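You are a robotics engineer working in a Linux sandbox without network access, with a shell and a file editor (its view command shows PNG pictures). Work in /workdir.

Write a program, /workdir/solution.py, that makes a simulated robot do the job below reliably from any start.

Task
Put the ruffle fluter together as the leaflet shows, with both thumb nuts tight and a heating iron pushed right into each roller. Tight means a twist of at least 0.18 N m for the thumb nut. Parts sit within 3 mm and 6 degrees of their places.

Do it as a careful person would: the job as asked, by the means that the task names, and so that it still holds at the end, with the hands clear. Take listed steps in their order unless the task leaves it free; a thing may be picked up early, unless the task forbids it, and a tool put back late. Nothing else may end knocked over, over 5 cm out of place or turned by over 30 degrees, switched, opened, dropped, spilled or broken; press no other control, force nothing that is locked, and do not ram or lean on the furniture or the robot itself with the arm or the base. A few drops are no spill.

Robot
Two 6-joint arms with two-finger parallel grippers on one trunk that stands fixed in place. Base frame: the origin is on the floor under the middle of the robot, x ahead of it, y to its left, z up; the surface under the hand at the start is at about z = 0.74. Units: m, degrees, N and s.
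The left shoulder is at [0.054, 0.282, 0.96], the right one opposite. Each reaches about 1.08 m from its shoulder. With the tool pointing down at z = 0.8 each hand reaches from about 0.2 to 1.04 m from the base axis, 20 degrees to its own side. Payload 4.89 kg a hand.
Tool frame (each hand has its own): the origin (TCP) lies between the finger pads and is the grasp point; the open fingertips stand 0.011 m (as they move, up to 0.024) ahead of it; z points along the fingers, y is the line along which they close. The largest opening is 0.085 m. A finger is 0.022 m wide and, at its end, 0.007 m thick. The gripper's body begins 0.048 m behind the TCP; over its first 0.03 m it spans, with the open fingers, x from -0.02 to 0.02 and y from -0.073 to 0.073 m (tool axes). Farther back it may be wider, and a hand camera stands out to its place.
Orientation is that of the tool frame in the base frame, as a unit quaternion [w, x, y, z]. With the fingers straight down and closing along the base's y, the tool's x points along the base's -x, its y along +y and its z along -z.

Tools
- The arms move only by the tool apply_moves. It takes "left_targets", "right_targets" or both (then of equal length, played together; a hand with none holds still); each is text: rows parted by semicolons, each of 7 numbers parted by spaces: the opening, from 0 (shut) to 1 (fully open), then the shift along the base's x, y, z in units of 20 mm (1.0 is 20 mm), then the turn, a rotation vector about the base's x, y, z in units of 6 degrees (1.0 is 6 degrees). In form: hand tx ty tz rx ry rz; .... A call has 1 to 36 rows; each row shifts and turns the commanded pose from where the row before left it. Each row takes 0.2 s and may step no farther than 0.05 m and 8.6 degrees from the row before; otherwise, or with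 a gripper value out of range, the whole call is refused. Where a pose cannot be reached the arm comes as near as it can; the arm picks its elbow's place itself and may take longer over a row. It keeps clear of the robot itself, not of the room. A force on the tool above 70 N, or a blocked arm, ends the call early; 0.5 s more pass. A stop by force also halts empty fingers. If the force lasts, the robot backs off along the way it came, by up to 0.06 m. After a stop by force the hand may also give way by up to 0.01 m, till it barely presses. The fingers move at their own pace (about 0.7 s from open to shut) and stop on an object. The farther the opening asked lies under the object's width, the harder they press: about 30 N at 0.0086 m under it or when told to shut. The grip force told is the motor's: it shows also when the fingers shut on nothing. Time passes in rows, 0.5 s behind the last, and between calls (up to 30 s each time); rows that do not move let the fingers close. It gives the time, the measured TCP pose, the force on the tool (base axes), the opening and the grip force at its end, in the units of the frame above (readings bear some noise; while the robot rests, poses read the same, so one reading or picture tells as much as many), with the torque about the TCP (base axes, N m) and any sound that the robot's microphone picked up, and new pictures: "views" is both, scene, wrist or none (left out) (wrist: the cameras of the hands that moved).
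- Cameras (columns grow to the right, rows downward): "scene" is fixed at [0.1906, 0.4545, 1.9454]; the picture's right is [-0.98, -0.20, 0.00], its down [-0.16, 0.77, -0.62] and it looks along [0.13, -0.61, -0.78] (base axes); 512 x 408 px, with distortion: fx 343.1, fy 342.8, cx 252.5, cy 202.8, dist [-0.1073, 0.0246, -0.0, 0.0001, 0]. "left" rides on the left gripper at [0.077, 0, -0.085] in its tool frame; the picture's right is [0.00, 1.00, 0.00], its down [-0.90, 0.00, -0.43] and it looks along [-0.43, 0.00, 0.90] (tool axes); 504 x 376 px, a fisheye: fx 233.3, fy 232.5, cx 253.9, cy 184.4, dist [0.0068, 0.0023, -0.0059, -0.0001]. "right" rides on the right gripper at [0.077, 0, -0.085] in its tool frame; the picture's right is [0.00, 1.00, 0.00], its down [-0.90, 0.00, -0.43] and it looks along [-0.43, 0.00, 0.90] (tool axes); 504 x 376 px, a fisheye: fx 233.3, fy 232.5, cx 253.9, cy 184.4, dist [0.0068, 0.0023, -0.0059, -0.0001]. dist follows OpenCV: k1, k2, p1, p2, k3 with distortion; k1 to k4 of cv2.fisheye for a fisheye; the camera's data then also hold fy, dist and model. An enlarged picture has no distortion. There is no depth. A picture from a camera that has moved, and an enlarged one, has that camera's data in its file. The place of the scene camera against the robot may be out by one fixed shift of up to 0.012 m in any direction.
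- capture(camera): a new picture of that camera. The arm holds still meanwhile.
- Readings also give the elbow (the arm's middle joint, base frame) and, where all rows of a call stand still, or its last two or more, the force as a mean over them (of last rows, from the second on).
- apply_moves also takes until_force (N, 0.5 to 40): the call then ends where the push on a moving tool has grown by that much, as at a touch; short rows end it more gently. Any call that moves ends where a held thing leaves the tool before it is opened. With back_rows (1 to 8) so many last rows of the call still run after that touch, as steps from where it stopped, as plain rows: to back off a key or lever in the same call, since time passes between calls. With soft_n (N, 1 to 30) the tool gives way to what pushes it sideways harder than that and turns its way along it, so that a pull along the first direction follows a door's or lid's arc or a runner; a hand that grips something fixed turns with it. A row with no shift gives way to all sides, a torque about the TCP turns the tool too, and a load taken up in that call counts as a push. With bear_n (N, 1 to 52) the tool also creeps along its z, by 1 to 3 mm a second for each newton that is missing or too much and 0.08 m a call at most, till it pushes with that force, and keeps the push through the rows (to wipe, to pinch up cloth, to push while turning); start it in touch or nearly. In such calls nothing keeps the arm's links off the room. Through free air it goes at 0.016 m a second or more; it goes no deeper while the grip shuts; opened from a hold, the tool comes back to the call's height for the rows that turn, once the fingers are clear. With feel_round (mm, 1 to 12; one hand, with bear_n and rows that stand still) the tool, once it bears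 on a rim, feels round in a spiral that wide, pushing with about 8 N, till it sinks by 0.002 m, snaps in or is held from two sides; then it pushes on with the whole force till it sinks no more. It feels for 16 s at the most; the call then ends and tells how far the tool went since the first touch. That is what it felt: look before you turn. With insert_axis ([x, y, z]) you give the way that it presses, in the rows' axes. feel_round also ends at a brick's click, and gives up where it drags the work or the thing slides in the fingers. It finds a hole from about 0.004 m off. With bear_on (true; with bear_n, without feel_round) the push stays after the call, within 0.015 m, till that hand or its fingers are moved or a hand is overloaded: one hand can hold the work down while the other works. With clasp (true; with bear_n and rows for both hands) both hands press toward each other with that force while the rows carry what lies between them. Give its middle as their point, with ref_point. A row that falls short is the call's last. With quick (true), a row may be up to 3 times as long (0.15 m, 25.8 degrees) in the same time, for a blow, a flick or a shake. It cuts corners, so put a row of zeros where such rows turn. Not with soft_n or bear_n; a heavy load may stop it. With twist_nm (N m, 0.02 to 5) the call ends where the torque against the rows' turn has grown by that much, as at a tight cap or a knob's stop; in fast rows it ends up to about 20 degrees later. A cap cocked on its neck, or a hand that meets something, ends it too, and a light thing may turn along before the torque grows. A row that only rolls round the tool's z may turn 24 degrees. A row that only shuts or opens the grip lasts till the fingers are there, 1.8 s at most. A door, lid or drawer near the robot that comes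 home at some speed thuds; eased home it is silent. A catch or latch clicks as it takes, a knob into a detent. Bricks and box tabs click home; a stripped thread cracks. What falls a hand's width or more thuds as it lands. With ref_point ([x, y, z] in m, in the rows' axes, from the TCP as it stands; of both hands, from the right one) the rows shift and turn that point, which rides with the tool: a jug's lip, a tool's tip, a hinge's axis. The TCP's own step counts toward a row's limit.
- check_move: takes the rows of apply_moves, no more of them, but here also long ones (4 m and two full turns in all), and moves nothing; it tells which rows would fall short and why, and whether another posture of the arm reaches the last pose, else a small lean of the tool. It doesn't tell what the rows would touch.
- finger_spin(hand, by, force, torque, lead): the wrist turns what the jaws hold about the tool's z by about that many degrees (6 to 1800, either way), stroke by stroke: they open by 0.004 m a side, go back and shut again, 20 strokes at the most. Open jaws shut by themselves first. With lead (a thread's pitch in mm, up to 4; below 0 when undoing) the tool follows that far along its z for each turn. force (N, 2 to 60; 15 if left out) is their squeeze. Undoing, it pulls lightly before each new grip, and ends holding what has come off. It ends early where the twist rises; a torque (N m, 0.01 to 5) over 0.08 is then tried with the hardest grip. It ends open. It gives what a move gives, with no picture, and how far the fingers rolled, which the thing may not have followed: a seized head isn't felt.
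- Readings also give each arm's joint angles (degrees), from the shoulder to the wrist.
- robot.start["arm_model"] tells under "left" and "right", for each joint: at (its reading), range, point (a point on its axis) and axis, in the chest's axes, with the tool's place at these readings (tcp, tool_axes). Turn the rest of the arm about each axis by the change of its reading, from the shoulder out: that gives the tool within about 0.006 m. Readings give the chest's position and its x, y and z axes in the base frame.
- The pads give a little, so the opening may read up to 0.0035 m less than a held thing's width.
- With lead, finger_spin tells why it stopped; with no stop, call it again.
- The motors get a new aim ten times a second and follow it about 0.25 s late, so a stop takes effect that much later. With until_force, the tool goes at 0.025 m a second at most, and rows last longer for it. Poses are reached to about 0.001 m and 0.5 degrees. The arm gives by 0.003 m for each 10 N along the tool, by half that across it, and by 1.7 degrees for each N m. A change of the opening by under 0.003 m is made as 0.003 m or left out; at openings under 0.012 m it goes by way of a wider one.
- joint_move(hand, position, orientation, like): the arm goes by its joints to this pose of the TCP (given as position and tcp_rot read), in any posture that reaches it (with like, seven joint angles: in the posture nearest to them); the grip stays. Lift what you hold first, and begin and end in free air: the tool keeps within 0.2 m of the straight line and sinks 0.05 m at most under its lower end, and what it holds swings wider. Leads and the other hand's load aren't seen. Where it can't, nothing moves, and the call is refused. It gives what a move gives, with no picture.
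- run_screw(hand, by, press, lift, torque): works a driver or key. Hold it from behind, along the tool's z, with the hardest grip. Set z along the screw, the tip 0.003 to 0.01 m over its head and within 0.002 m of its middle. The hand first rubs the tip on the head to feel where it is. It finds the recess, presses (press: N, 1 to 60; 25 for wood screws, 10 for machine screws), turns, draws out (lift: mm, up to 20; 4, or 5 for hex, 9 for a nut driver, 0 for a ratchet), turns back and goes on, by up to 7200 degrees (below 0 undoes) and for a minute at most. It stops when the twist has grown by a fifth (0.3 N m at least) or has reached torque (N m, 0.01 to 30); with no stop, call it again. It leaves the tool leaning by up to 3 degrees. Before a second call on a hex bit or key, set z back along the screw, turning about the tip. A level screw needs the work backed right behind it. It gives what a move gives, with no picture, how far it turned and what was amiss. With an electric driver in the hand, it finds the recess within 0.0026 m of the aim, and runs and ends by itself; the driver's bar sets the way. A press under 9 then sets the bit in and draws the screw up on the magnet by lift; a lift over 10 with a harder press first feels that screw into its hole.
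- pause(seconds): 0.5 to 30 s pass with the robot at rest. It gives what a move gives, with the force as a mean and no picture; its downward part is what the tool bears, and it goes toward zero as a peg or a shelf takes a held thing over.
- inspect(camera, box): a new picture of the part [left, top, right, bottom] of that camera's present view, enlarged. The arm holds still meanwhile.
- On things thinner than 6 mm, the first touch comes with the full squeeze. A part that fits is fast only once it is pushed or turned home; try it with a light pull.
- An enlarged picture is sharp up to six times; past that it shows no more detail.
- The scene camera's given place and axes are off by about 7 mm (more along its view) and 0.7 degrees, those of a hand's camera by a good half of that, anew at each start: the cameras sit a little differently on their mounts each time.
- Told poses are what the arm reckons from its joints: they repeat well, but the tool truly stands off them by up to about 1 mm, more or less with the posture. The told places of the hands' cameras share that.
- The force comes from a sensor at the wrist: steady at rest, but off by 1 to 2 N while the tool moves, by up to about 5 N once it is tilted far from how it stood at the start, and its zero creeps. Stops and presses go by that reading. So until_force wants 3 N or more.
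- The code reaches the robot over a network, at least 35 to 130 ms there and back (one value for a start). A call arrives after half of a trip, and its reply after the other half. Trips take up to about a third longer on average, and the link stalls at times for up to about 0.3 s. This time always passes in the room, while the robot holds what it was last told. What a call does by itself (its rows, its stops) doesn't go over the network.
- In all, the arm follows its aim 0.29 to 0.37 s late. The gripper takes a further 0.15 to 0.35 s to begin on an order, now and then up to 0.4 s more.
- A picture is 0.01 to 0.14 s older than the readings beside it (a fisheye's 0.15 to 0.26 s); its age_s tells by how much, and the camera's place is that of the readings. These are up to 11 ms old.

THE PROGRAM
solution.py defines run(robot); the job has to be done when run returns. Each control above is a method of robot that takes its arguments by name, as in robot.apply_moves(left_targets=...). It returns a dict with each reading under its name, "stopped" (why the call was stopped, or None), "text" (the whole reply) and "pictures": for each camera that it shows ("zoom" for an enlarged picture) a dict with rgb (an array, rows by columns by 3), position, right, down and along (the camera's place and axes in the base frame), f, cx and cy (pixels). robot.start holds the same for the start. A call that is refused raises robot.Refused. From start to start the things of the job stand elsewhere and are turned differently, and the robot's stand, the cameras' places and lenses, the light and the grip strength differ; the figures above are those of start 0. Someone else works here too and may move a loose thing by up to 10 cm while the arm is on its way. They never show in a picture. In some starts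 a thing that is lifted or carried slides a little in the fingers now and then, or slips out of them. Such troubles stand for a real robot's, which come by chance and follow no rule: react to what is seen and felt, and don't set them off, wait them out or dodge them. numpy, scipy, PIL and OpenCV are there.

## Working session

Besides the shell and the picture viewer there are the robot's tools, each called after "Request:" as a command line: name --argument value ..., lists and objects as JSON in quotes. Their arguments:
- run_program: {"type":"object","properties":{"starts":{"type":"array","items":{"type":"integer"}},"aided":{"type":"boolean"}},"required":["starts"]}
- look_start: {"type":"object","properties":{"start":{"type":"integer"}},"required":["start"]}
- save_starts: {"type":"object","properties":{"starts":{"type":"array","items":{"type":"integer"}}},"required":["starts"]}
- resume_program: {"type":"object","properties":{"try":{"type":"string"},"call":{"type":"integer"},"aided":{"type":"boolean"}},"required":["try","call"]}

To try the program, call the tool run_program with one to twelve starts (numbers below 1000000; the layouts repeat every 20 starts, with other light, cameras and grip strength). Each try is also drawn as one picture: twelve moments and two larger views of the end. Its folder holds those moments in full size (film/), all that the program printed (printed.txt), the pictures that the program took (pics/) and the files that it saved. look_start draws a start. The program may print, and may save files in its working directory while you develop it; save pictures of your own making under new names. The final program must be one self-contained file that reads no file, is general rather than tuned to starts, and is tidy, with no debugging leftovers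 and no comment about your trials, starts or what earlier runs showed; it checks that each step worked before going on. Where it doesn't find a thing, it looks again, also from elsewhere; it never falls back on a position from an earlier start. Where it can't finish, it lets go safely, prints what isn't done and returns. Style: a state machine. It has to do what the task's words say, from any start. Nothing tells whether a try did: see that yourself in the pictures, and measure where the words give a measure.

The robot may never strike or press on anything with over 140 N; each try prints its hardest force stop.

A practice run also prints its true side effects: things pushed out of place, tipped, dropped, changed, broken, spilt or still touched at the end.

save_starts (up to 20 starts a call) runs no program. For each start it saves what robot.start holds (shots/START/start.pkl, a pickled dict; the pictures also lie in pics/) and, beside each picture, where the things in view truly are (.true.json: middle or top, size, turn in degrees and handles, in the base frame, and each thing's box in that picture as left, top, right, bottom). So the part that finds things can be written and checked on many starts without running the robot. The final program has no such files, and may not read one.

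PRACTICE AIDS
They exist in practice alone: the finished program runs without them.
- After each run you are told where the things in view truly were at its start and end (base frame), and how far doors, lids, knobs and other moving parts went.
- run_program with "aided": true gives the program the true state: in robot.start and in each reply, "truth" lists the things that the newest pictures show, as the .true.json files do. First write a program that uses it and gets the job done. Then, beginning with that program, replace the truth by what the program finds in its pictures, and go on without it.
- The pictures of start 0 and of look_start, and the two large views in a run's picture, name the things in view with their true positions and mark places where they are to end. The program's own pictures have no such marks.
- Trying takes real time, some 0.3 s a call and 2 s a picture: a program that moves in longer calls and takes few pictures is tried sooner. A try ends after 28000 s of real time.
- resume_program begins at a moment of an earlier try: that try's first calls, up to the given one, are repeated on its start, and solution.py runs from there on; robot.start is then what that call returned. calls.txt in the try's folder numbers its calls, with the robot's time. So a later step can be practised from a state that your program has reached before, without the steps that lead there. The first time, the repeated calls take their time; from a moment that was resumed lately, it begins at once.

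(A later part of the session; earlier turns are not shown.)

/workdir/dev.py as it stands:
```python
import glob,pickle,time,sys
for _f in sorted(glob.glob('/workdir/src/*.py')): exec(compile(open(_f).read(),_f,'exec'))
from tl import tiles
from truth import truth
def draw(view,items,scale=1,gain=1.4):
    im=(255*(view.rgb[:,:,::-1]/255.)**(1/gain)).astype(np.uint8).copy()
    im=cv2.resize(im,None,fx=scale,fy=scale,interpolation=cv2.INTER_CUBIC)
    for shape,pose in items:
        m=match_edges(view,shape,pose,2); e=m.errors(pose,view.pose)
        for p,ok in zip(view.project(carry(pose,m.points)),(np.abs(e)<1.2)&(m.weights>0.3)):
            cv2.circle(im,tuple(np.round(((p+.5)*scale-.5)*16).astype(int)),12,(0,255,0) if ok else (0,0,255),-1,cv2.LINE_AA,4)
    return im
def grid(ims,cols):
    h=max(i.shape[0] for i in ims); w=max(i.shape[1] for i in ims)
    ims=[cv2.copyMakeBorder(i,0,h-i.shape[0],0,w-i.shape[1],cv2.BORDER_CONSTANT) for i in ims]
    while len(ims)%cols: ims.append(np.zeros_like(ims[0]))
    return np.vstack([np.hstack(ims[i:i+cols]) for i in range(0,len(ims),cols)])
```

```bash
cd /workdir; sed -n 380,411p runs/051_start206/log.txt | cut -c1-240; echo ...; sed -n 460,495p runs/051_start206/log.txt | cut -c1-240; cat src/g_plan.py
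```

```text
LINE_UP call 474 view 97 t 943.0 
   fit 97 half bearing share 0.42 merit -18 vs start [0.0, 0.9, 0.0] [-0.1, 0.0, 0.2]
   fit 97 half bearing share 0.45 merit -10 vs start [-0.1, -0.0, 0.1] [-0.3, 1.2, 0.0]
   fit 97 half bearing share 0.76 merit 52 vs start [2.6, 0.0, 6.3] [0.1, 30.9, 0.0]
   opening 31.9 grasp vs nominal (tool axes) [-0.4, -0.9, -0.9] [0.6, 0.5, 0.5]
INSERT call 480 view 98 t 949.0 
   at [-0.1, 0.0, 1.9] [0.2, -0.0, 0.3] force [-0.1, -0.7, -0.5]
   at [-0.1, 0.0, 1.9] [0.2, -0.0, 0.3] force [-0.1, -0.7, -0.5]
LET_GO call 481 view 98 t 951.0 
CHECK call 483 view 98 t 954.0 
   fit 98 frame share 0.0 merit 0 vs start [0.0, 0.0, 0.0] [0.0, 0.0, 0.0]
   fit 98 half bearing share 0.83 merit 116 vs start [0.3, 0.5, 2.3] [-0.5, 0.3, 0.6]
   fit 98 half bearing share 0.83 merit 118 vs start [0.2, -0.1, -0.1] [-0.1, -0.0, 0.0]
   fit 98 half bearing share 0.62 merit 44 vs start [0.1, -0.1, -0.1] [-0.1, -0.1, 0.0]
   fit 98 half bearing share 0.62 merit 45 vs start [0.1, -0.1, -0.0] [-0.0, -0.2, 0.1]
   crank tilt 7 3
CHOOSE call 486 view 99 t 957.0 right upper half bearing
   plan left half bearing [0.59, 0.195, 0.748] -> right upper half bearing tilts 1 0 grip [0.0, 0.0, -14.1] [0.0, 1.0, 0.0] open 30.8 standoff 12.0 cost 7.0 goalcost 0.0 cpu 4.2
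PICK call 486 view 99 t 957.0 
   fit 99 half bearing share 0.96 merit 138 vs start [0.7, -0.1, 0.0] [0.0, -0.0, 0.1]
   fit 99 half bearing share 0.87 merit 128 vs start [0.7, -0.1, 0.0] [-0.0, 0.0, 0.0]
   fit 99 half bearing share 0.86 merit 125 vs start [0.6, -0.0, 0.0] [0.0, -0.0, -0.2]
   opening 18.7 grasp vs nominal (tool axes) [-0.2, -0.0, 0.2] [0.3, 0.1, -0.0]
CARRY call 497 view 100 t 978.5 
   fit 100 half bearing share 0.87 merit 110 vs start [0.0, 1.6, 0.0] [-0.4, -0.0, 0.2]
   fit 100 half bearing share 0.83 merit 98 vs start [-0.1, 0.0, -0.0] [0.0, 0.8, 0.1]
   opening 18.7 grasp vs nominal (tool axes) [-0.0, -0.0, 0.2] [-0.2, 1.0, 0.0]
LINE_UP call 500 view 101 t 985.1 
   fit 101 half bearing share 0.69 merit 50 vs start [0.0, 1.1, 0.0] [-0.4, -0.0, 0.1]
   fit 101 half bearing share 0.96 merit 123 vs start [0.1, 0.1, -1.3] [-0.0, -0.5, 0.1]
   fit 102 frame share 0.85 merit 68 vs start [0.3, -0.0, 0.0] [0.0, 0.0, 0.0]
   opening 18.7 grasp vs nominal (tool axes) [0.2, -0.5, 1.5] [-0.6, 0.5, -0.0]
...
   fit 114 half bearing share 0.85 merit 119 vs start [0.0, 0.1, 0.0] [-0.0, 0.0, -0.3]
   opening 18.7 grasp vs nominal (tool axes) [-0.2, 0.0, 0.5] [-0.2, -0.1, 0.4]
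CARRY call 568 view 115 t 1095.7 
   fit 115 half bearing share 0.92 merit 113 vs start [0.0, 2.1, 0.0] [0.5, 0.0, -0.5]
   fit 115 half bearing share 0.92 merit 111 vs start [0.0, -0.0, 0.3] [-0.1, -0.0, 0.0]
   opening 18.7 grasp vs nominal (tool axes) [-0.2, 0.5, 0.3] [0.4, -0.1, -0.1]
LINE_UP call 571 view 116 t 1101.4 
   fit 116 half bearing share 0.79 merit 77 vs start [-0.0, 1.5, 0.0] [0.3, 0.0, 0.2]
   fit 116 half bearing share 0.97 merit 127 vs start [-0.1, -0.0, -0.7] [0.1, 0.9, 0.1]
   fit 117 frame share 0.79 merit 59 vs start [-0.1, 0.2, 0.0] [0.0, 0.0, 0.0]
   opening 18.7 grasp vs nominal (tool axes) [-0.0, 0.3, 0.9] [0.5, 0.8, -0.0]
INSERT call 578 view 118 t 1107.3 
   stop 579 right [0.6995, -0.1278, 0.8706] stopped in row 9 (right hand): the force on the tool changed by as much as was asked; the commanded pose now lies on the row's line, as far along as the tool got 
   at [-0.2, 0.7, 20.3] [0.1, -0.1, -0.2] force [0.1, -0.5, 1.3]
   at [-0.2, 0.7, 20.3] [0.1, -0.1, -0.2] force [0.1, -0.5, 1.3]
   at [-0.2, 0.7, 20.3] [0.1, -0.1, -0.2] force [0.1, -0.5, 1.3]
LINE_UP call 580 view 118 t 1111.4 
   fit 118 half bearing share 0.86 merit 106 vs start [-0.0, 1.4, -0.0] [-0.3, 0.0, 0.1]
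   fit 118 half bearing share 0.91 merit 120 vs start [0.1, 0.0, 0.1] [0.1, -1.0, -0.0]
   fit 119 frame share 0.78 merit 55 vs start [0.1, 0.0, 0.0] [0.0, 0.0, 0.0]
   opening 18.7 grasp vs nominal (tool axes) [-0.2, 0.2, 0.8] [0.1, -0.3, 0.0]
INSERT call 587 view 120 t 1117.3 
   stop 588 right [0.6994, -0.1274, 0.8702] stopped in row 9 (right hand): the force on the tool changed by as much as was asked; the commanded pose now lies on the row's line, as far along as the tool got 
   at [-0.4, 0.1, 20.0] [0.1, -0.1, -0.3] force [-0.2, 0.0, 2.3]
   at [-0.4, 0.1, 20.0] [0.1, -0.1, -0.3] force [-0.2, 0.0, 2.3]
   at [-0.4, 0.1, 20.0] [0.1, -0.1, -0.3] force [-0.2, 0.0, 2.3]
LINE_UP call 589 view 120 t 1121.4 
   fit 120 half bearing share 0.91 merit 120 vs start [0.0, 1.5, 0.0] [-0.2, -0.0, 0.1]
   fit 120 half bearing share 0.88 merit 112 vs start [-0.1, 0.0, -0.1] [-0.1, 1.0, 0.0]
   fit 121 frame share 0.83 merit 67 vs start [-0.1, -0.0, 0.0] [0.0, 0.0, 0.0]
   opening 18.7 grasp vs nominal (tool axes) [-0.0, 0.1, 0.8] [-0.0, 0.7, 0.1]
INSERT call 596 view 122 t 1127.4 
   stop 597 right [0.6988, -0.1277, 0.8699] stopped in row 9 (right hand): the force on the tool changed by as much as was asked; the commanded pose now lies on the row's line, as far along as the tool got 
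   at [-0.0, 0.1, 19.7] [0.2, -0.1, 0.1] force [0.3, -0.1, -0.6]
   at [-0.0, 0.1, 19.7] [0.2, -0.1, 0.1] force [0.3, -0.1, -0.6]
   at [-0.0, 0.1, 19.7] [0.2, -0.1, 0.1] force [0.3, -0.1, -0.6]
# ---------------------------------------------------------------- planning a move

HOVER = 35 * MM      # how far before a part the hand stops to look at it
LET_GO = 7 * MM      # how much the fingers open to let go
MISS = 15            # the cost of a pose for each time that it has failed
FREE_SPOT = "free spot"
IN_THE_OPEN = "in the open"


@dataclass
class Plan:
    arm: Arm
    thing: Thing
    grip: Grip
    opening: float      # of the fingers on their way to the part
    goal: Step
    stand_off: float    # how far before its place the part is let go
    cost: float


def tightness(grip, room, slack):
    """The cost of little room round the hand and of little slack in the arm's reach. Shut fingers
    only ever feel their way, and may graze."""
    if room < (2 if grip.width else 0.2) * MM or slack < 4 * MM:
        return np.inf
    return 0.12 * max(0, 9 - room / MM) ** 2 + 0.08 * max(0, 40 - slack / MM)


class Planner:
    """Chooses a hand and a grip with which a part can be both taken and put in its place."""

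    def __init__(self, hands):
        self.arms, self.scene = hands.arms, hands.scene

    def taking(self, arm, thing, grip):
        """The cost of taking the thing by that grip, and the opening with which to come."""
        tool = thing.pose @ grip.tool
        way_in = [tool @ shift(z=-back) for back in (0, HOVER / 2, HOVER)]
        way_out = [moved(tool, up * Z) for up in (0, 0.02, 0.045, 0.09)]
        slack = min(arm.slack(pose) for pose in way_in + way_out)
        if np.isinf(tightness(grip, 1, slack)):
            return np.inf, 0
        room = self.scene.clearance([body for pose in way_out for body in arm.bodies(pose, grip.width)], 9 * MM, thing)
        options = []
        for spare in (12 * MM, 7 * MM) if grip.width else (0,):
            bodies = [body for pose in way_in for body in arm.bodies(pose, grip.width + spare)]
            own = not grip.width or separation(*bodies[0], *thing.body, 4 * MM) > 2.5 * MM
            cost = tightness(grip, own * self.scene.clearance(bodies, room, thing), slack)
            options.append((cost + (spare < 0.01) * 1.5 + MISS * arm.misses(tool), grip.width + spare))
        return min(options)

    def putting(self, arm, thing, grip, goal):
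        """The cost of putting the thing in that place by that grip, and the stand-off at which to let go."""
        frame = self.scene.frame.pose
        tool, back = frame @ goal.place @ grip.tool, -frame[:3, :3] @ goal.way_in
        slack = min(arm.slack(pose) for pose in (tool, moved(tool, back * goal.lead_in + 0.05 * Z)))
        if goal.screwed:
            slack = min(slack, (100 - abs(arm.linkage(tool)[2])) * MM)
        offsets = [*np.arange(goal.lead_in, goal.may_slide + 2 * MM, -0.015),
                   *np.arange(goal.may_slide, -MM / 2, -2 * MM)]
        options, room, misses = [(np.inf, 0)], 9 * MM, arm.misses(moved(tool, back * goal.lead_in))
        for offset in offsets:
            if np.isinf(tightness(grip, room, slack)):
                break
            pose = moved(tool, back * offset)
            bodies = [arm.bodies(pose, grip.width)[0], *arm.bodies(pose, grip.width and grip.width + LET_GO)]
            room = self.scene.clearance(bodies, room, thing)
            if offset < goal.may_slide + MM / 2:
                options.append((tightness(grip, room, slack) + 0.2 * offset / MM + MISS * misses, offset))
        return min(options)

    def plan(self, thing, goals, grips=None):
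        """The cheapest way to bring the thing to one of the goals, or None."""
        grips = grips or thing.kind.grips
        tools = np.array([grip.tool for grip in grips])
        taken = thing.pose @ tools
        put = self.scene.frame.pose @ np.array([goal.place for goal in goals])[:, None] @ tools
        tilt_taken, tilt_put = (np.degrees(np.arccos(np.clip(-poses[..., 2, 2], -1, 1))) for poses in (taken, put))
        least = ((tilt_taken / 25) ** 2 + (tilt_put / 25) ** 2 + [grip.cost for grip in grips]
                 + np.array([[goal.cost] for goal in goals]))
        least[(tilt_taken > 62) | (tilt_put > [[3 if goal.screwed else 62] for goal in goals])] = np.inf
        takings, puttings, chosen = {}, {}, None
        for g, k in zip(*np.unravel_index(np.argsort(least, axis=None), least.shape)):
            if least[g, k] >= (chosen.cost - 0.3 if chosen else np.inf):
                break
            for arm in self.arms:
                if (arm, k) not in takings:
                    takings[arm, k] = self.taking(arm, thing, grips[k])
                cost, opening = takings[arm, k]
                cost += least[g, k]
                if cost < (chosen.cost if chosen else np.inf):
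                    key = arm, grips[k].width, *np.round(put[g, k].ravel() / MM).astype(int)
                    if key not in puttings:
                        puttings[key] = self.putting(arm, thing, grips[k], goals[g])
                    extra, stand_off = puttings[key]
                    if cost + extra < (chosen.cost if chosen else np.inf):
                        chosen = Plan(arm, thing, grips[k], opening, goals[g], stand_off, cost + extra)
        return chosen

    def places_for(self, step, thing):
        """The ways in which the thing may go into the step's place. The crank may hang askew at first."""
        begun = [variant for variant in step.variants() if variant.is_under_way(self.scene.in_fluter(thing))]
        if step.kind is CRANK and not begun:
            return [replace(step, place=step.place @ turn(X, roll), cost=abs(roll)) for roll in range(-180, 180, 15)]
        return begun[:1] or step.variants()

    def rests_for(self, thing, step=None):
        """For a few spots in turn, the ways to lay the thing there; cheapest are those that leave it the
        right way up for the step."""
        kind, to_frame = thing.kind, inverse(self.scene.frame.pose)
        wanted = [(step.place @ twin)[2, :3] for twin in kind.twins] if step else kind.ups[:kind.usual]
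        spins = all_round(X) if kind in (PLAIN, IRON) else [np.eye(4)]
        for ways in itertools.islice(self.scene.free_spots(thing), 4):
            yield [Step(FREE_SPOT, kind, to_frame @ pose @ spin, 30 * MM, 2 * MM,
                        cost=min(angle_between(up, good) for good in wanted) / 3)
                   for up, pose in ways for spin in spins]

    def rest_for_held(self, arm, thing, grip):
        """A place on the table for a part that is already held by that grip, or None."""
        for rests in self.rests_for(thing):
            tilts = [angle_between(-Z, (rest.place @ grip.tool)[:3, 2]) for rest in rests]
            costs = {rest: rest.cost + (tilt / 25) ** 2 + self.putting(arm, thing, grip, rest)[0]
                     for rest, tilt in zip(rests, tilts) if tilt < min(tilts) + 30}
            if np.isfinite(min(costs.values())):
                return min(costs, key=costs.get)
        return None

    def set_aside(self, thing, step=None):
        return next(filter(None, (self.plan(thing, rests) for rests in self.rests_for(thing, step))), None)

    def with_fingertips(self, thing, goals):
        """A plan to move the thing by setting the shut fingers on its top."""
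        hull, presses = thing.hull, []
        top = hull[hull[:, 2] > hull[:, 2].max() - 2 * MM].mean(0)
        leans = (0, 0), *itertools.product((12, 25, 40), range(0, 360, 45))
        for yaw, (lean, side) in itertools.product(range(0, 360, 30), leans):
            axes = tool_axes(yaw, np.radians(lean) * carry(turn(Z, side), X))
            place = top + lean / 4 * MM * Z - tip_reach(0) * axes[:, 2]
            presses.append(Grip(inverse(thing.pose) @ make_pose(axes, place), 0))
        return goals and self.plan(thing, [replace(goal, may_slide=0) for goal in goals], presses)

    def press_home(self, thing, step):
        """A plan to push a part down that has stuck in its fork."""
        goal = self.places_for(step, thing)[0]
        thing.pose = self.scene.frame.pose @ goal.before(goal.short_by(self.scene.in_fluter(thing)))
        return self.with_fingertips(thing, [goal])

    def draw_out(self, thing):
        """A plan to drag a thing clear that is too hemmed in to be gripped."""
        def room(by):
            there = Thing(thing.kind, moved(thing.pose, by + 2 * MM * Z))
            return min(there.distance(other, 0.02) for other in scene.things(without=thing))

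        scene, goals = self.scene, []
        for way in (carry(spin, 0.04 * X) for spin in all_round(Z, 30)):
            free = scene.ground.depth(thing.middle + way) == 0
            if free and min(room(share * way) for share in (0.1, 0.25, 0.5, 0.75, 1)) > min(room(0 * way), MM) - MM / 2:
                outward = np.linalg.norm((thing.middle + way - scene.frame.middle)[:2])
                goals.append(Step(IN_THE_OPEN, thing.kind, inverse(scene.frame.pose) @ moved(thing.pose, way), 30 * MM,
                                  cost=(0.3 - outward - room(way)) / (3 * MM)))
        return self.with_fingertips(thing, goals)

    def next_move(self, step):
        """The next move towards the step: the step itself, or what makes way for it."""
        def cheapest(plans):
            return min(filter(None, plans), key=lambda plan: plan.cost, default=None)

        scene = self.scene
        placed = Thing(step.kind, scene.frame.pose @ step.place)
        at_place = [thing for thing in scene.loose if thing.distance(placed, 0.03) < 0.015]
        begun = scene.on_the_way(step)
        parts = (begun or [thing for thing in at_place if thing.kind is step.kind]
                 or [thing for thing in scene.loose if thing.kind is step.kind])
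        if not parts:
            raise Trouble(f"no {step.kind.name} is to be seen")
        in_the_way = [thing for thing in at_place if thing.kind is not step.kind]
        neighbours = [other for other in scene.loose for part in parts
                      if other.kind is not step.kind and other.distance(part, 0.05) < 0.04]
        plan = (cheapest(map(self.set_aside, in_the_way)) or cheapest(map(self.draw_out, in_the_way))
                or cheapest(self.plan(part, self.places_for(step, part)) for part in parts)
                or cheapest(self.press_home(part, step) for part in begun if step.may_slide)
                or cheapest(self.set_aside(part, step) for part in parts)
                or cheapest(map(self.set_aside, neighbours)) or cheapest(map(self.draw_out, parts)))
        if not plan:
            raise Trouble(f"the {step.kind.name} cannot be taken where it lies")
        return plan
```

View /workdir/v/a.png

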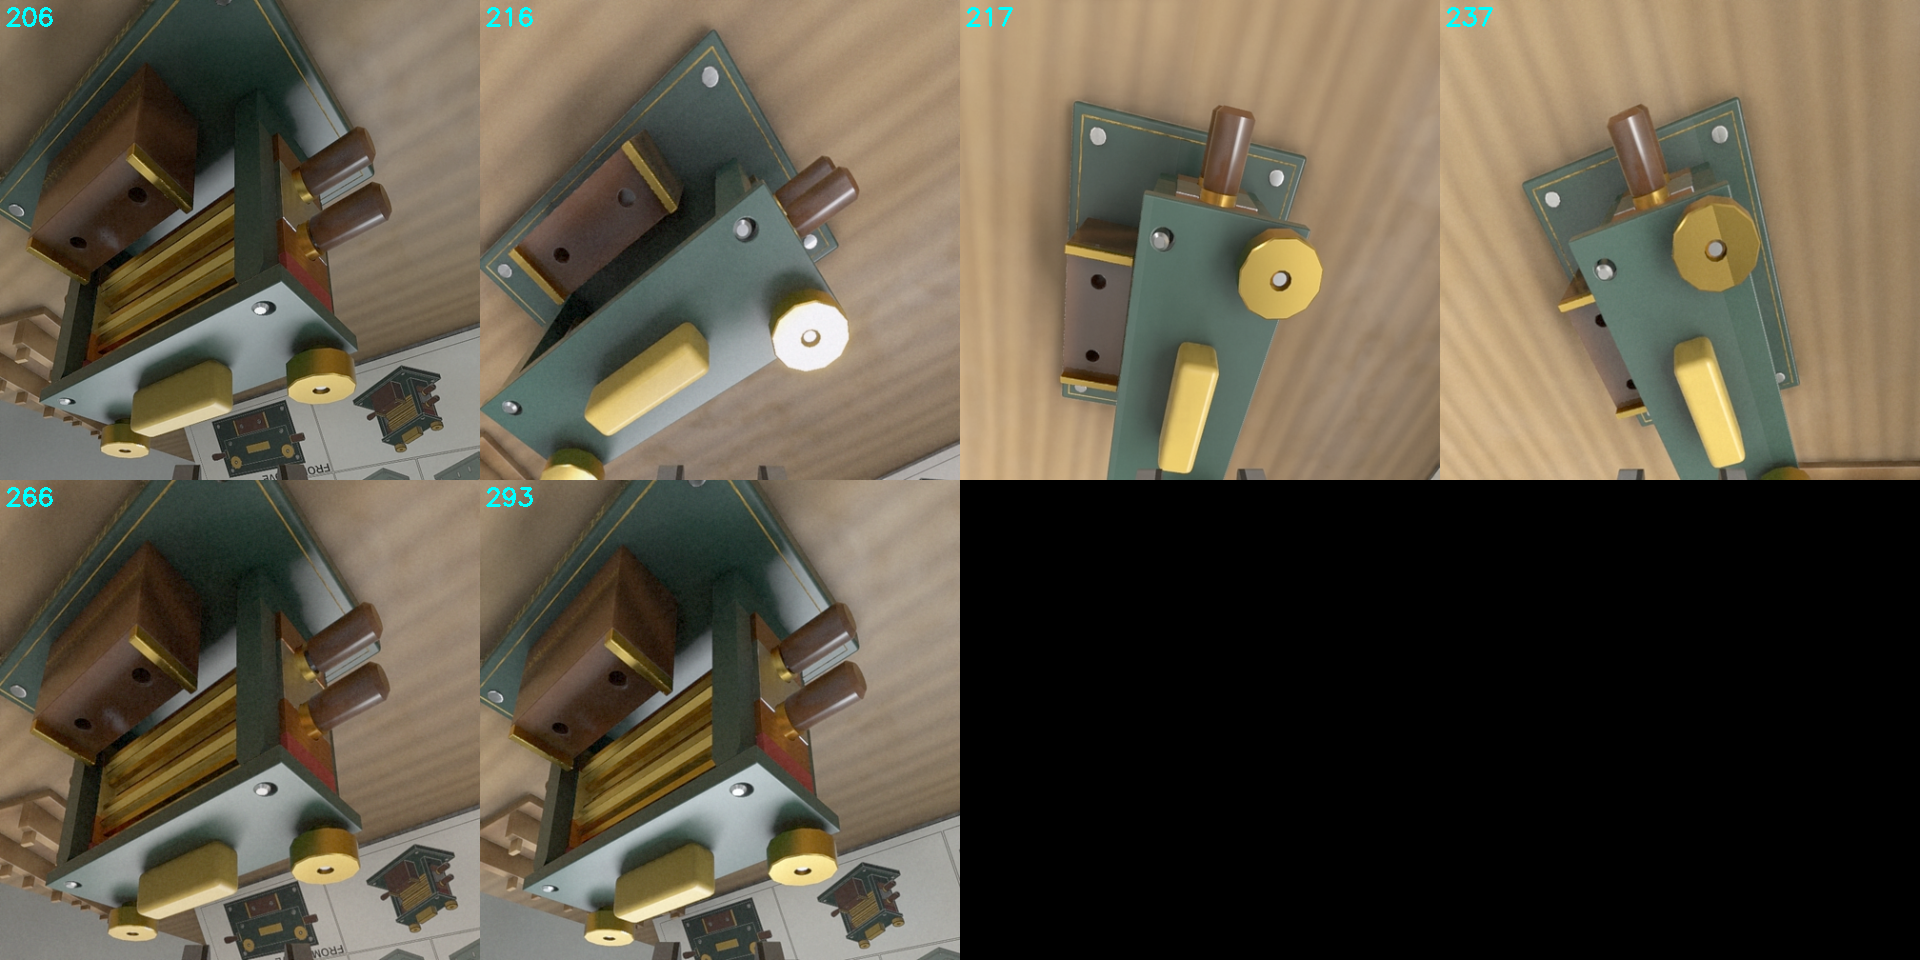

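```bash
cd /workdir; sed -n 495,560p runs/051_start206/log.txt | cut -c1-200; cat sv.py | head -30; python3 sv.py 051_start206 102 104 117 119 123 124 125 126
```

```text
   at [-0.0, 0.1, 19.7] [0.2, -0.1, 0.1] force [0.3, -0.1, -0.6]
LINE_UP call 598 view 122 t 1131.4 
   fit 122 half bearing share 0.94 merit 117 vs start [0.0, 2.0, 0.0] [0.1, -0.0, -0.2]
   fit 122 half bearing share 0.93 merit 115 vs start [0.0, -0.0, -0.1] [0.1, -0.0, -0.0]
   fit 123 frame share 0.9 merit 79 vs start [-0.0, 0.2, 0.0] [0.0, 0.0, 0.0]
   opening 18.7 grasp vs nominal (tool axes) [-0.0, 0.5, 0.9] [-0.0, 0.7, 0.0]
INSERT call 605 view 124 t 1137.4 
   at [-0.1, 0.6, 11.5] [0.2, 0.4, -0.3] force [0.1, -1.1, 0.0]
   at [-0.1, 0.6, 11.5] [0.2, 0.4, -0.3] force [0.1, -1.1, 0.0]
LET_GO call 606 view 124 t 1139.9 
CHECK call 608 view 124 t 1143.0 
   fit 124 frame share 0.84 merit 149 vs start [-0.0, 0.2, 0.0] [0.0, 0.0, 0.0]
   fit 124 half bearing share 0.82 merit 61 vs start [-0.6, 0.4, 1.5] [-0.0, -0.3, -0.2]
   fit 124 half bearing share 0.81 merit 57 vs start [0.1, 0.0, -0.1] [0.1, -0.2, -0.0]
   fit 124 half bearing share 0.72 merit 39 vs start [0.0, 0.0, 0.0] [0.1, -0.1, 0.1]
   fit 124 half bearing share 0.72 merit 39 vs start [0.0, 0.0, 0.0] [0.1, -0.1, 0.1]
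   crank tilt 7 4
CHOOSE call 611 view 125 t 1147.1 right upper half bearing
   crank tilt 8 4
CHOOSE call 611 view 125 t 1147.1 left rubber buffer
   plan right rubber buffer [0.821, -0.054, 0.747] -> left rubber buffer tilts 0 0 grip [0.0, -0.0, 31.1] [0.0, -1.0, -0.0] open 30.8 standoff 6.0 cost 4.5 goalcost 0.0 cpu 6.2
PICK call 611 view 125 t 1147.1 
   fit 125 rubber buffer share 0.97 merit 135 vs start [-0.2, -0.6, 0.0] [-0.0, -0.0, -0.0]
   opening 18.5 grasp vs nominal (tool axes) [-0.0, -0.0, 0.9] [-0.2, 0.3, -0.1]
CARRY call 622 view 126 t 1172.0 
   fit 126 rubber buffer share 0.84 merit 87 vs start [-0.0, 2.2, 0.0] [0.3, -0.0, 0.5]
   fit 126 rubber buffer share 0.9 merit 102 vs start [0.1, -0.1, -0.3] [-0.4, -0.8, -0.3]
   opening 18.5 grasp vs nominal (tool axes) [-0.1, 0.5, 1.3] [0.6, -0.5, 0.6]
LINE_UP call 625 view 127 t 1179.4 
   fit 127 rubber buffer share 0.67 merit 47 vs start [-0.0, 1.1, 0.0] [-0.2, 0.0, -0.9]
   fit 127 rubber buffer share 0.87 merit 104 vs start [-0.1, 0.1, -0.7] [0.7, 0.5, 0.5]
   fit 128 frame share 0.86 merit 80 vs start [0.1, 0.1, 0.0] [0.0, 0.0, 0.0]
   opening 18.5 grasp vs nominal (tool axes) [0.1, 0.1, 1.9] [-0.3, -0.0, -0.6]
INSERT call 629 view 129 t 1182.6 
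   at [0.0, 0.7, 5.6] [0.0, 0.1, -0.2] force [2.3, -0.8, 1.2]
   at [0.0, 0.7, 5.6] [0.0, 0.1, -0.2] force [2.3, -0.8, 1.2]
LET_GO call 630 view 129 t 1184.7 
CHECK call 632 view 129 t 1187.6 
   fit 129 frame share 0.78 merit 125 vs start [-0.2, -0.0, 0.0] [0.0, 0.0, 0.0]
   fit 129 rubber buffer share 0.91 merit 107 vs start [0.8, -0.4, 2.6] [0.1, -0.2, -0.2]
   crank tilt 8 4
CHOOSE call 635 view 130 t 1193.5 left rubber buffer
   crank tilt 9 4
CHOOSE call 635 view 130 t 1193.5 right rubber buffer
   plan left rubber buffer [0.799, 0.077, 0.747] -> right rubber buffer tilts 0 0 grip [0.0, -0.0, 31.1] [0.0, -1.0, -0.0] open 30.8 standoff 6.0 cost 4.5 goalcost 0.0 cpu 2.8
PICK call 635 view 130 t 1193.5 
   fit 130 rubber buffer share 0.99 merit 141 vs start [0.5, 0.3, 0.0] [0.0, -0.0, 0.0]
   opening 18.5 grasp vs nominal (tool axes) [-0.3, 0.0, -0.2] [0.0, 0.0, -0.3]
CARRY call 643 view 131 t 1214.5 
   fit 131 rubber buffer share 0.96 merit 120 vs start [-0.0, 1.3, -0.0] [-0.2, 0.0, 0.1]
   fit 131 rubber buffer share 0.95 merit 116 vs start [0.1, -0.0, -0.2] [0.0, -0.5, 0.0]
   opening 18.0 grasp vs nominal (tool axes) [-0.3, -0.3, -0.0] [-0.3, -0.5, -0.2]
LINE_UP call 646 view 132 t 1223.6 
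   fit 132 rubber buffer share 0.7 merit 51 vs start [0.0, 2.5, -0.0] [0.1, 0.0, 0.2]
   fit 132 rubber buffer share 0.87 merit 95 vs start [-0.1, 0.0, 0.6] [-0.2, 0.8, -0.1]
   fit 133 frame share 0.79 merit 118 vs start [0.2, -0.1, 0.0] [0.0, 0.0, 0.0]
   opening 18.0 grasp vs nominal (tool axes) [-0.3, 0.6, -0.7] [0.0, 0.3, 0.0]
INSERT call 653 view 134 t 1229.7 
   at [-0.2, 0.3, 6.8] [0.3, 0.0, 0.0] force [2.2, -0.1, 2.0]
   at [-0.2, 0.3, 6.8] [0.3, 0.0, 0.0] force [2.2, -0.1, 2.0]
LET_GO call 654 view 134 t 1231.8 
CHECK call 656 view 134 t 1234.8 
   fit 134 frame share 0.72 merit 86 vs start [0.2, 0.1, 0.0] [0.0, 0.0, 0.0]
   fit 134 rubber buffer share 0.99 merit 140 vs start [0.1, 0.5, 1.5] [0.1, 0.8, 0.4]
   crank tilt 9 4
CHOOSE call 659 view 135 t 1243.1 right rubber buffer
# show saved views with their fits: sv.py RUN n n n ... [-s scale] [-c cols] [-g]
from dev import *
K={k.name:k for k in(FRAME,RACK,HALF,DOUBLE,BUFFER,CRANK,PLAIN,YOKE,NUT,FEED,IRON,CRANK_ARM)}
def shape_of(n): return K[n].shape if isinstance(n,str) else gripper_shape(n[1],True)
def rundir(r): return r if '/' in r else sorted(glob.glob(f'/workdir/runs/*{r}'))[-1]
def load_view(run,n):
    d=pickle.load(open(f'{rundir(run)}/views/{n:03d}.pkl','rb'))
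    pic=dict(rgb=cv2.imdecode(d['jpg'],1),right=d['told'][:3,0],down=d['told'][:3,1],along=d['told'][:3,2],position=d['told'][:3,3],f=d['f'],cx=d['centre'][0],cy=d['centre'][1])
    v=View(pic,Sight(d['mount'],d.get('offset',np.zeros(3)),d['colour'])); v.gripper=(shape_of(d['gripper']),d['tool']); v.hiders=[v.gripper]; v.d=d; return v
def picture(run,n,scale=1,grip=False,plain=False):
    v=load_view(run,n); d=v.d; im=draw(v,[],scale)
    fits=[] if plain else d['fits'] if d['state'] not in('survey','seek') else sorted(d['fits'],key=lambda f:-f[2])[:12]
    last={}
    for f in fits: last[(f[0],*np.round(f[1][:2,3]/.03))]=max(f,last.get((f[0],*np.round(f[1][:2,3]/.03)),f),key=lambda f:f[2])
    for name,pose,share,start,hiders in last.values():
        v.hiders=[(shape_of(a),b) for a,b in hiders]
        o=draw(v,[(shape_of(name),pose)],scale); m=(o!=draw(v,[],scale)).any(2); im[m]=o[m]
    if grip:
        for c in v.gripper[0].corners:
            m=v.silhouette([(type('S',(),dict(corners=[c])),v.gripper[1])])
            for k in cv2.findContours(cv2.resize(m,None,fx=scale,fy=scale,interpolation=cv2.INTER_NEAREST),cv2.RETR_EXTERNAL,cv2.CHAIN_APPROX_SIMPLE)[0]: cv2.polylines(im,[k],True,(255,200,0),1)
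    cv2.putText(im,f"{n} {d['state']} "+' '.join(f'{f[2]:.2f}' for f in last.values())[:30],(4,16),0,.55,(255,255,255),2); return im
def scene_of(run,snap=None):
    d=pickle.load(open(f'{rundir(run)}/snap/{snap}.pkl' if snap else sorted(glob.glob(f'{rundir(run)}/snap/*.pkl'),key=lambda f:int(f.split('/')[-1][:-4]))[0],'rb'))
    th=lambda t:t and Thing(K[t[0]],t[1],t[2]); sc=Scene()
    sc.frame,sc.rack,sc.loose=th(d['frame']),th(d['rack']),[th(t) for t in d['loose']]
    sc.fitted={s:th(d['fitted'][s.name]) for s in sc.steps if s.name in d['fitted']}
    sc.ground=Ground.__new__(Ground); sc.ground.__dict__.update(d['ground']); sc.workplace=d['workplace']; return sc
class NoHands:
    def __init__(s,scene): s.scene=scene
```

View /workdir/v/a.png

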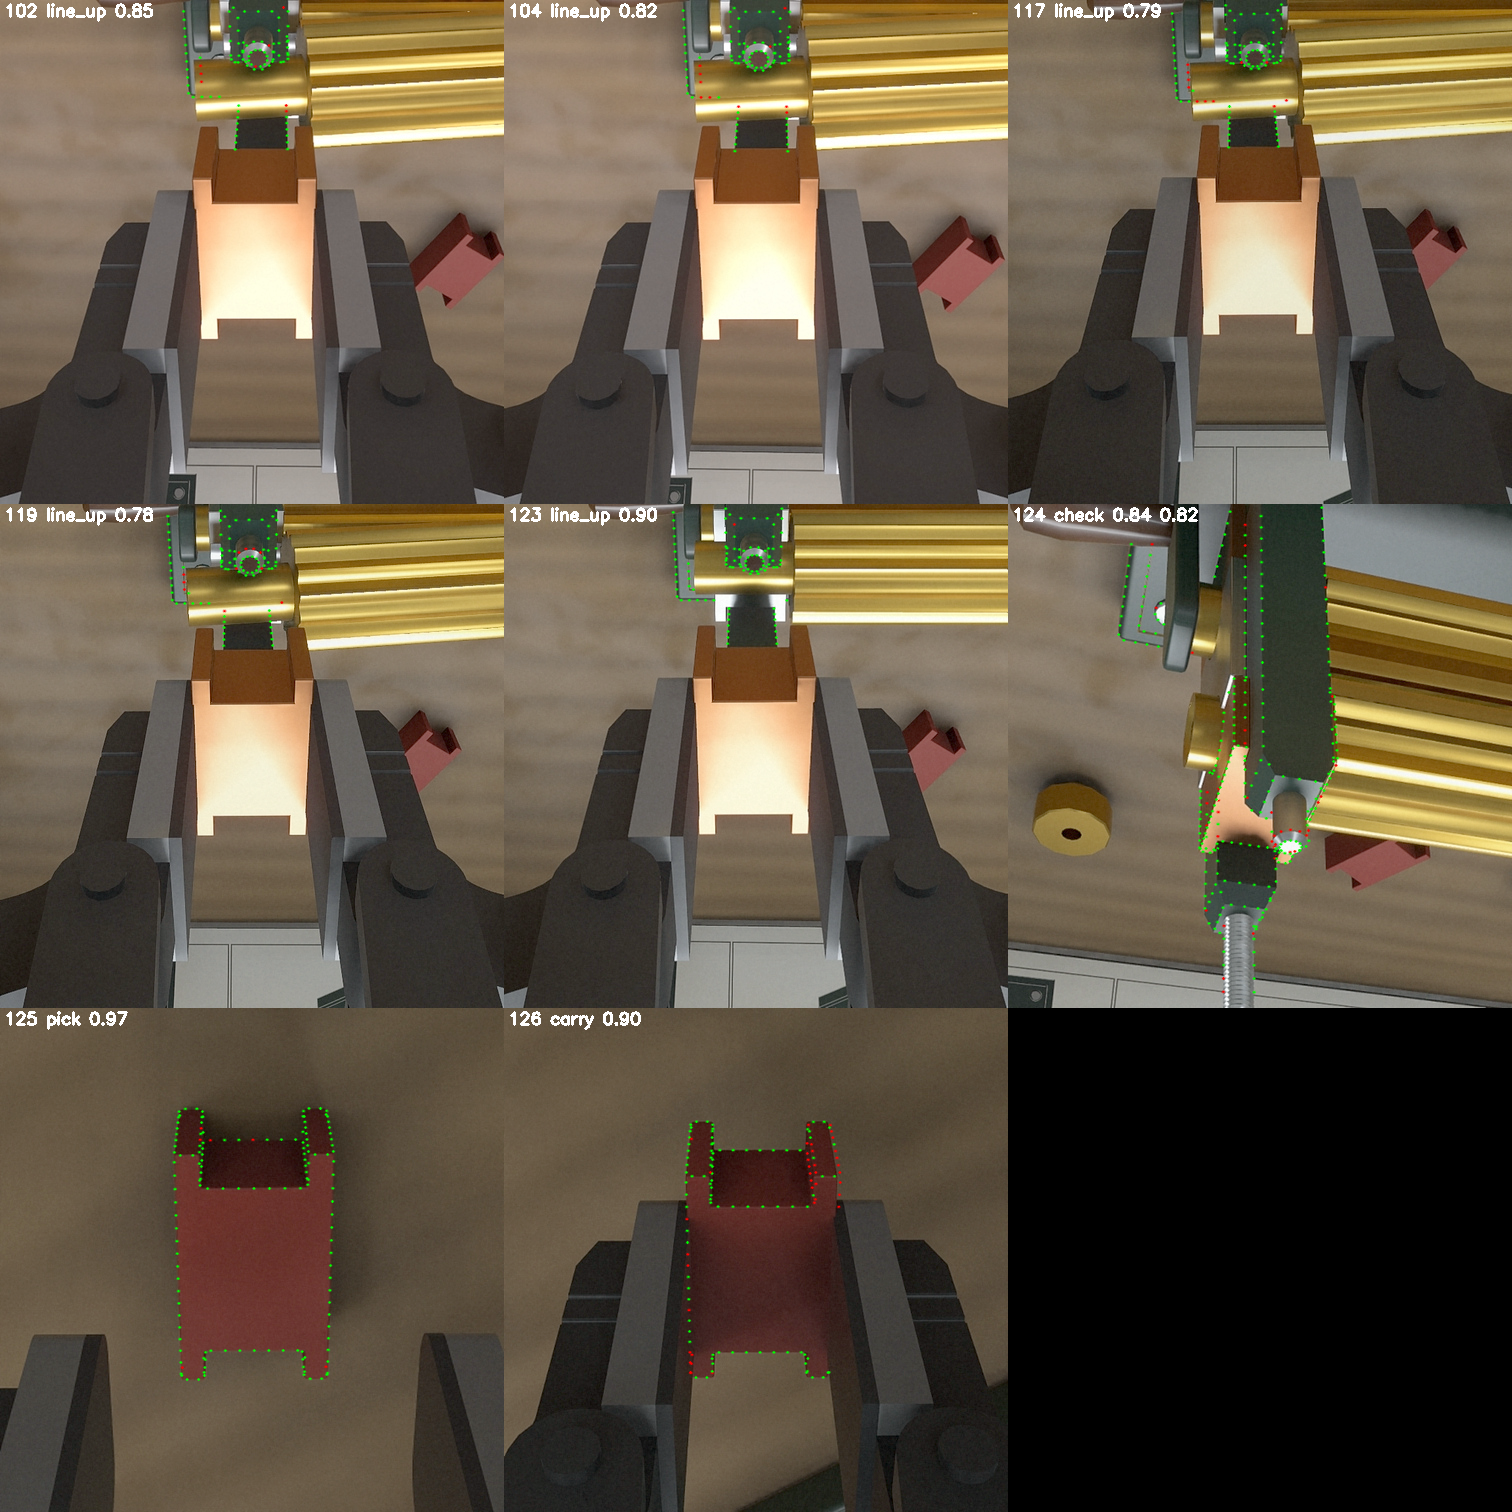

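```bash
cd /workdir; cat src/c_parts.py | sed -n 1,180p
```

```text
# ---------------------------------------------------------------- the fluter and the gripper
# The fluter's axes: x along the rollers towards the crank, y to the rear, z up from the table.

FORK, STUD, STUD_TOP = 58, 19, 131


def frame_shape(spacing):
    shape = Shape(spacing)

    def ring(x0, x1, y0, y1, z):
        return [(x0, y0, z), (x1, y0, z), (x1, y1, z), (x0, y1, z)]

    shape.block((-85, 85), (-70, 46), (0, 11.5))
    shape.path(ring(-84.7, 84.7, -69.6, 45.6, 11.5), closed=True)
    shape.path(ring(-80, 80, -65, 41, 12), closed=True, line=True)
    for side in (-1, 1):
        x = side * FORK
        for y in (-57, 33):
            shape.arc(np.array([side * 73, y, 13.1]), X, Y, 3.7)
        shape.block((x - 6, x + 6), (-25, 25), (12, 33.8))
        shape.path(ring(x - 6, x + 6, -25, 25, 12), closed=True)
        shape.path(ring(x - 6, x + 6, -12, 12, 33.8), closed=True)
        for rear in (-1, 1):
            foot = ring(x - 5.95, x + 5.95, rear * 12, rear * 25, 33.8)
            neck = ring(x - 5.95, x + 5.95, rear * 12, rear * 25, 104.8)
            head = ring(x - 4.05, x + 4.05, rear * 14, rear * 25, 108.8)
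            shape.solid(foot + neck + head)
            shape.path(neck[3:] + neck[:3])
            shape.path(head, closed=True)
            for k in range(4):
                shape.path([foot[k] if k < 2 else (*foot[k][:2], 12), neck[k], head[k]])
        for px, py, foot, tip in ((x, STUD, 108.8, STUD_TOP - 0.2), (x, -STUD, 108.8, 117.8),
                                  (side * 20, -45, 12, 29.9)):
            shape.rod((px, py, foot), (px, py, tip - 1.2), 3, rims=(False, True))
            shape.arc(np.array([px, py, tip]), X, Y, 1.8)
    return shape.finish()


def slider_shape(height, groove_below, groove_above, stretch=1.0):
    """A block with two flanges at either end, which runs between the posts of a fork."""
    shape = Shape(1.8, stretch)
    half, slot, core, end, groove = 9.4, 6.45, 11.55, 15.95, 7.3
    shape.block((-half, half), (-core, core), (groove * groove_below, height - groove * groove_above))
    for rear in (-1, 1):
        shape.block((-half, half), (rear * groove, rear * core), (0, height))
        for side in (-1, 1):
            shape.block((side * slot, side * half), (rear * core, rear * end), (0, height))
        corners = [(x, rear * y) for x, y in ((-half, end), (-slot, end), (-slot, core),
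                                              (slot, core), (slot, end), (half, end))]
        for corner in corners:
            shape.edge((*corner, 0), (*corner, height))
        for z, grooved in ((0, groove_below), (height, groove_above)):
            inner = rear * groove * grooved
            shape.path([(*p, z) for p in [(-half, inner), *corners, (half, inner)]], closed=grooved)
    for z, grooved, inward in ((0, groove_below, Z), (height, groove_above, -Z)):
        for side in (-1, 1) if grooved else ():
            shape.arc(np.array([side * half, 0, z]), Y, inward, groove, 180)
    return shape.finish()


def roller_shape(barrel=True, crank=False):
    shape = Shape(3.2)
    if barrel:
        shape.rod((-47, 0, 0), (47, 0, 0), 14.5)
        shape.spacing = 1.6
        for side in (-1, 1):
            shape.rod((side * 47, 0, 0), (side * 72, 0, 0), 6.85, rims=(False, True))
            shape.arc(side * 72 * X, Y, Z, 4.5)
    if crank:
        shape.spacing = 1.5
        half = [(6.5, 8.2), (8.4, 6.3), (5.7, -30.1), (3.8, -32)]
        faces = [[(x, y, z) for y, z in half] + [(x, -y, z) for y, z in half[::-1]] for x in (72, 76.7)]
        shape.solid(faces[0] + faces[1])
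        for face in faces:
            shape.path(face, closed=True)
        shape.rod((76.7, 0, -27.1), (97.5, 0, -27.1), 4.1, 6.5, rims=(False, False))
        shape.rod((97.5, 0, -27.1), (107.8, 0, -27.1), 6.5, rims=(False, True))
        shape.arc(np.array([110.3, 0, -27.1]), Y, Z, 3)
    return shape.finish()


def iron_shape(with_rod=True, tip_spacing=2):
    """Its origin is at the shoulder of the handle."""
    shape = Shape(2)
    shape.rod((-23.2, 0, 0), (0, 0, 0), 6.9)
    shape.arc(-25.2 * X, Y, Z, 4.9)
    if with_rod:
        shape.rod((0, 0, 0), (100, 0, 0), 4, rims=(False, False))
        shape.spacing = tip_spacing
        shape.arc(100 * X, Y, Z, 4)
        shape.arc(101 * X, Y, Z, 2.5)
    return shape.finish()


def yoke_shape():
    shape = Shape(2.5)
    shape.box((-69.9, 69.9), (-26.9, 26.9), (0, 6.8))
    shape.box((-24.6, 24.6), (-7, 7), (6.8, 26.3))
    for side, rear in itertools.product((-1, 1), repeat=2):
        shape.arc(np.array([side * FORK, rear * STUD, 6.9]), X, Y, 3.7)
    return shape.finish()


def nut_shape():
    shape = Shape(1.5)
    shape.rod((0, 0, 0.2), (0, 0, 4.8), 7)
    shape.rod((0, 0, 5.4), (0, 0, 15.3), 12.7, rims=(True, False))
    shape.arc(16 * Z, X, Y, 12)
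    for z in (0, 16):
        shape.arc(z * Z, X, Y, 3.2)
    return shape.finish()


def feed_shape():
    shape = Shape(2.5)
    shape.box((-35.9, 35.9), (-14.9, 14.9), (0, 47.9))
    for side in (-1, 1):
        shape.box((side * 32.1, side * 35.9), (-14.9, 14.9), (47.9, 53.7))
        for z in (0, 47.9):
            shape.arc(np.array([side * 20, 0, z]), X, Y, 3.6)
    return shape.finish()


def rack_shape():
    shape = Shape(4)
    shape.box((-50, 50), (-85, 115), (0, 7.7))
    for side in (-1, 1):
        rail = side * 25.2, side * 34.9
        shape.box(rail, (-85, 115), (7.7, 29.8))
        for middle, spread, top in ((-60, 17.7, 41), (0, 17.7, 41), (52.3, 7, 35.3), (97.5, 7, 35.3)):
            for y in (middle - spread, middle + spread):
                shape.box(rail, (y - 1.9, y + 1.9), (29.8, top))
    return shape.finish()


FULL_OPENING = 85 * MM
CAMERA = make_pose(np.array([[0, -0.9026, -0.4305], [1, 0, 0], [0, -0.4305, 0.9026]]), (0.077, 0, -0.085))


def tip_reach(opening):
    """How far the fingertips stand ahead of the TCP."""
    return np.interp(opening / MM, (0, 18, 30, 38, 51, 62, 72, 85),
                     (24.0, 24.1, 23.4, 22.6, 20.6, 18.4, 15.6, 10.8)) * MM


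@functools.lru_cache(maxsize=None)
def gripper_shape(opening_mm, as_seen=False):
    """The room that the gripper needs, or the gripper as its own camera sees it."""
    shape = Shape(5)
    half, tip = opening_mm / 2, tip_reach(opening_mm * MM) / MM
    driver = np.interp(opening_mm, (0, 42, 85), (57, 63, 64)), np.interp(opening_mm, (0, 42, 85), (-64, -76, -88))

    def link(width, *joints):
        shape.solid([(x, side * y + dy, z + dz) for y, z in joints for x in (-width, width)
                     for dy, dz in ((-6.5, 0), (0, 6.5), (6.5, 0), (0, -6.5))])

    for side in (-1, 1):
        shape.solid([(sx * x, side * y, z) for sx in (-1, 1) for y in (half, half + 7)
                     for x, z in ((8, tip), (11, tip - 3), (11, tip - 38))])
        shape.block((-8, 8), (side * (half + 7), side * (half + 14)), (tip - 45, tip - 6))
        link(19.5, (12.7, -77), (half + 9, tip - 44))
        link(14, (half + 9, tip - 44), (half + 27, tip - 51))
        link(14, (half + 27, tip - 51), driver)
    palm = (21, -54 if as_seen else -48), (44, -82), (60, -100)
    shape.solid([(x, side * y, z) for x in (-19.5, 19.5) for side in (-1, 1) for y, z in palm])
    shape.rod((0, 0, -96), (0, 0, -290), 41)
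    shape.block((-56, -29), (-18, 18), (-118, -79))
    if not as_seen:
        shape.block((64, 101), (-15, 15), (-119, -87))
    return shape.finish()


@functools.lru_cache(maxsize=None)
def joint_shape():
    """Room for a joint of the wrist."""
    shape = Shape(5)
    shape.solid([np.roll((0, a * 34, b * 55), k) for a in (-1, 1) for b in (-1, 1) for k in range(3)])
    return shape.finish()
```

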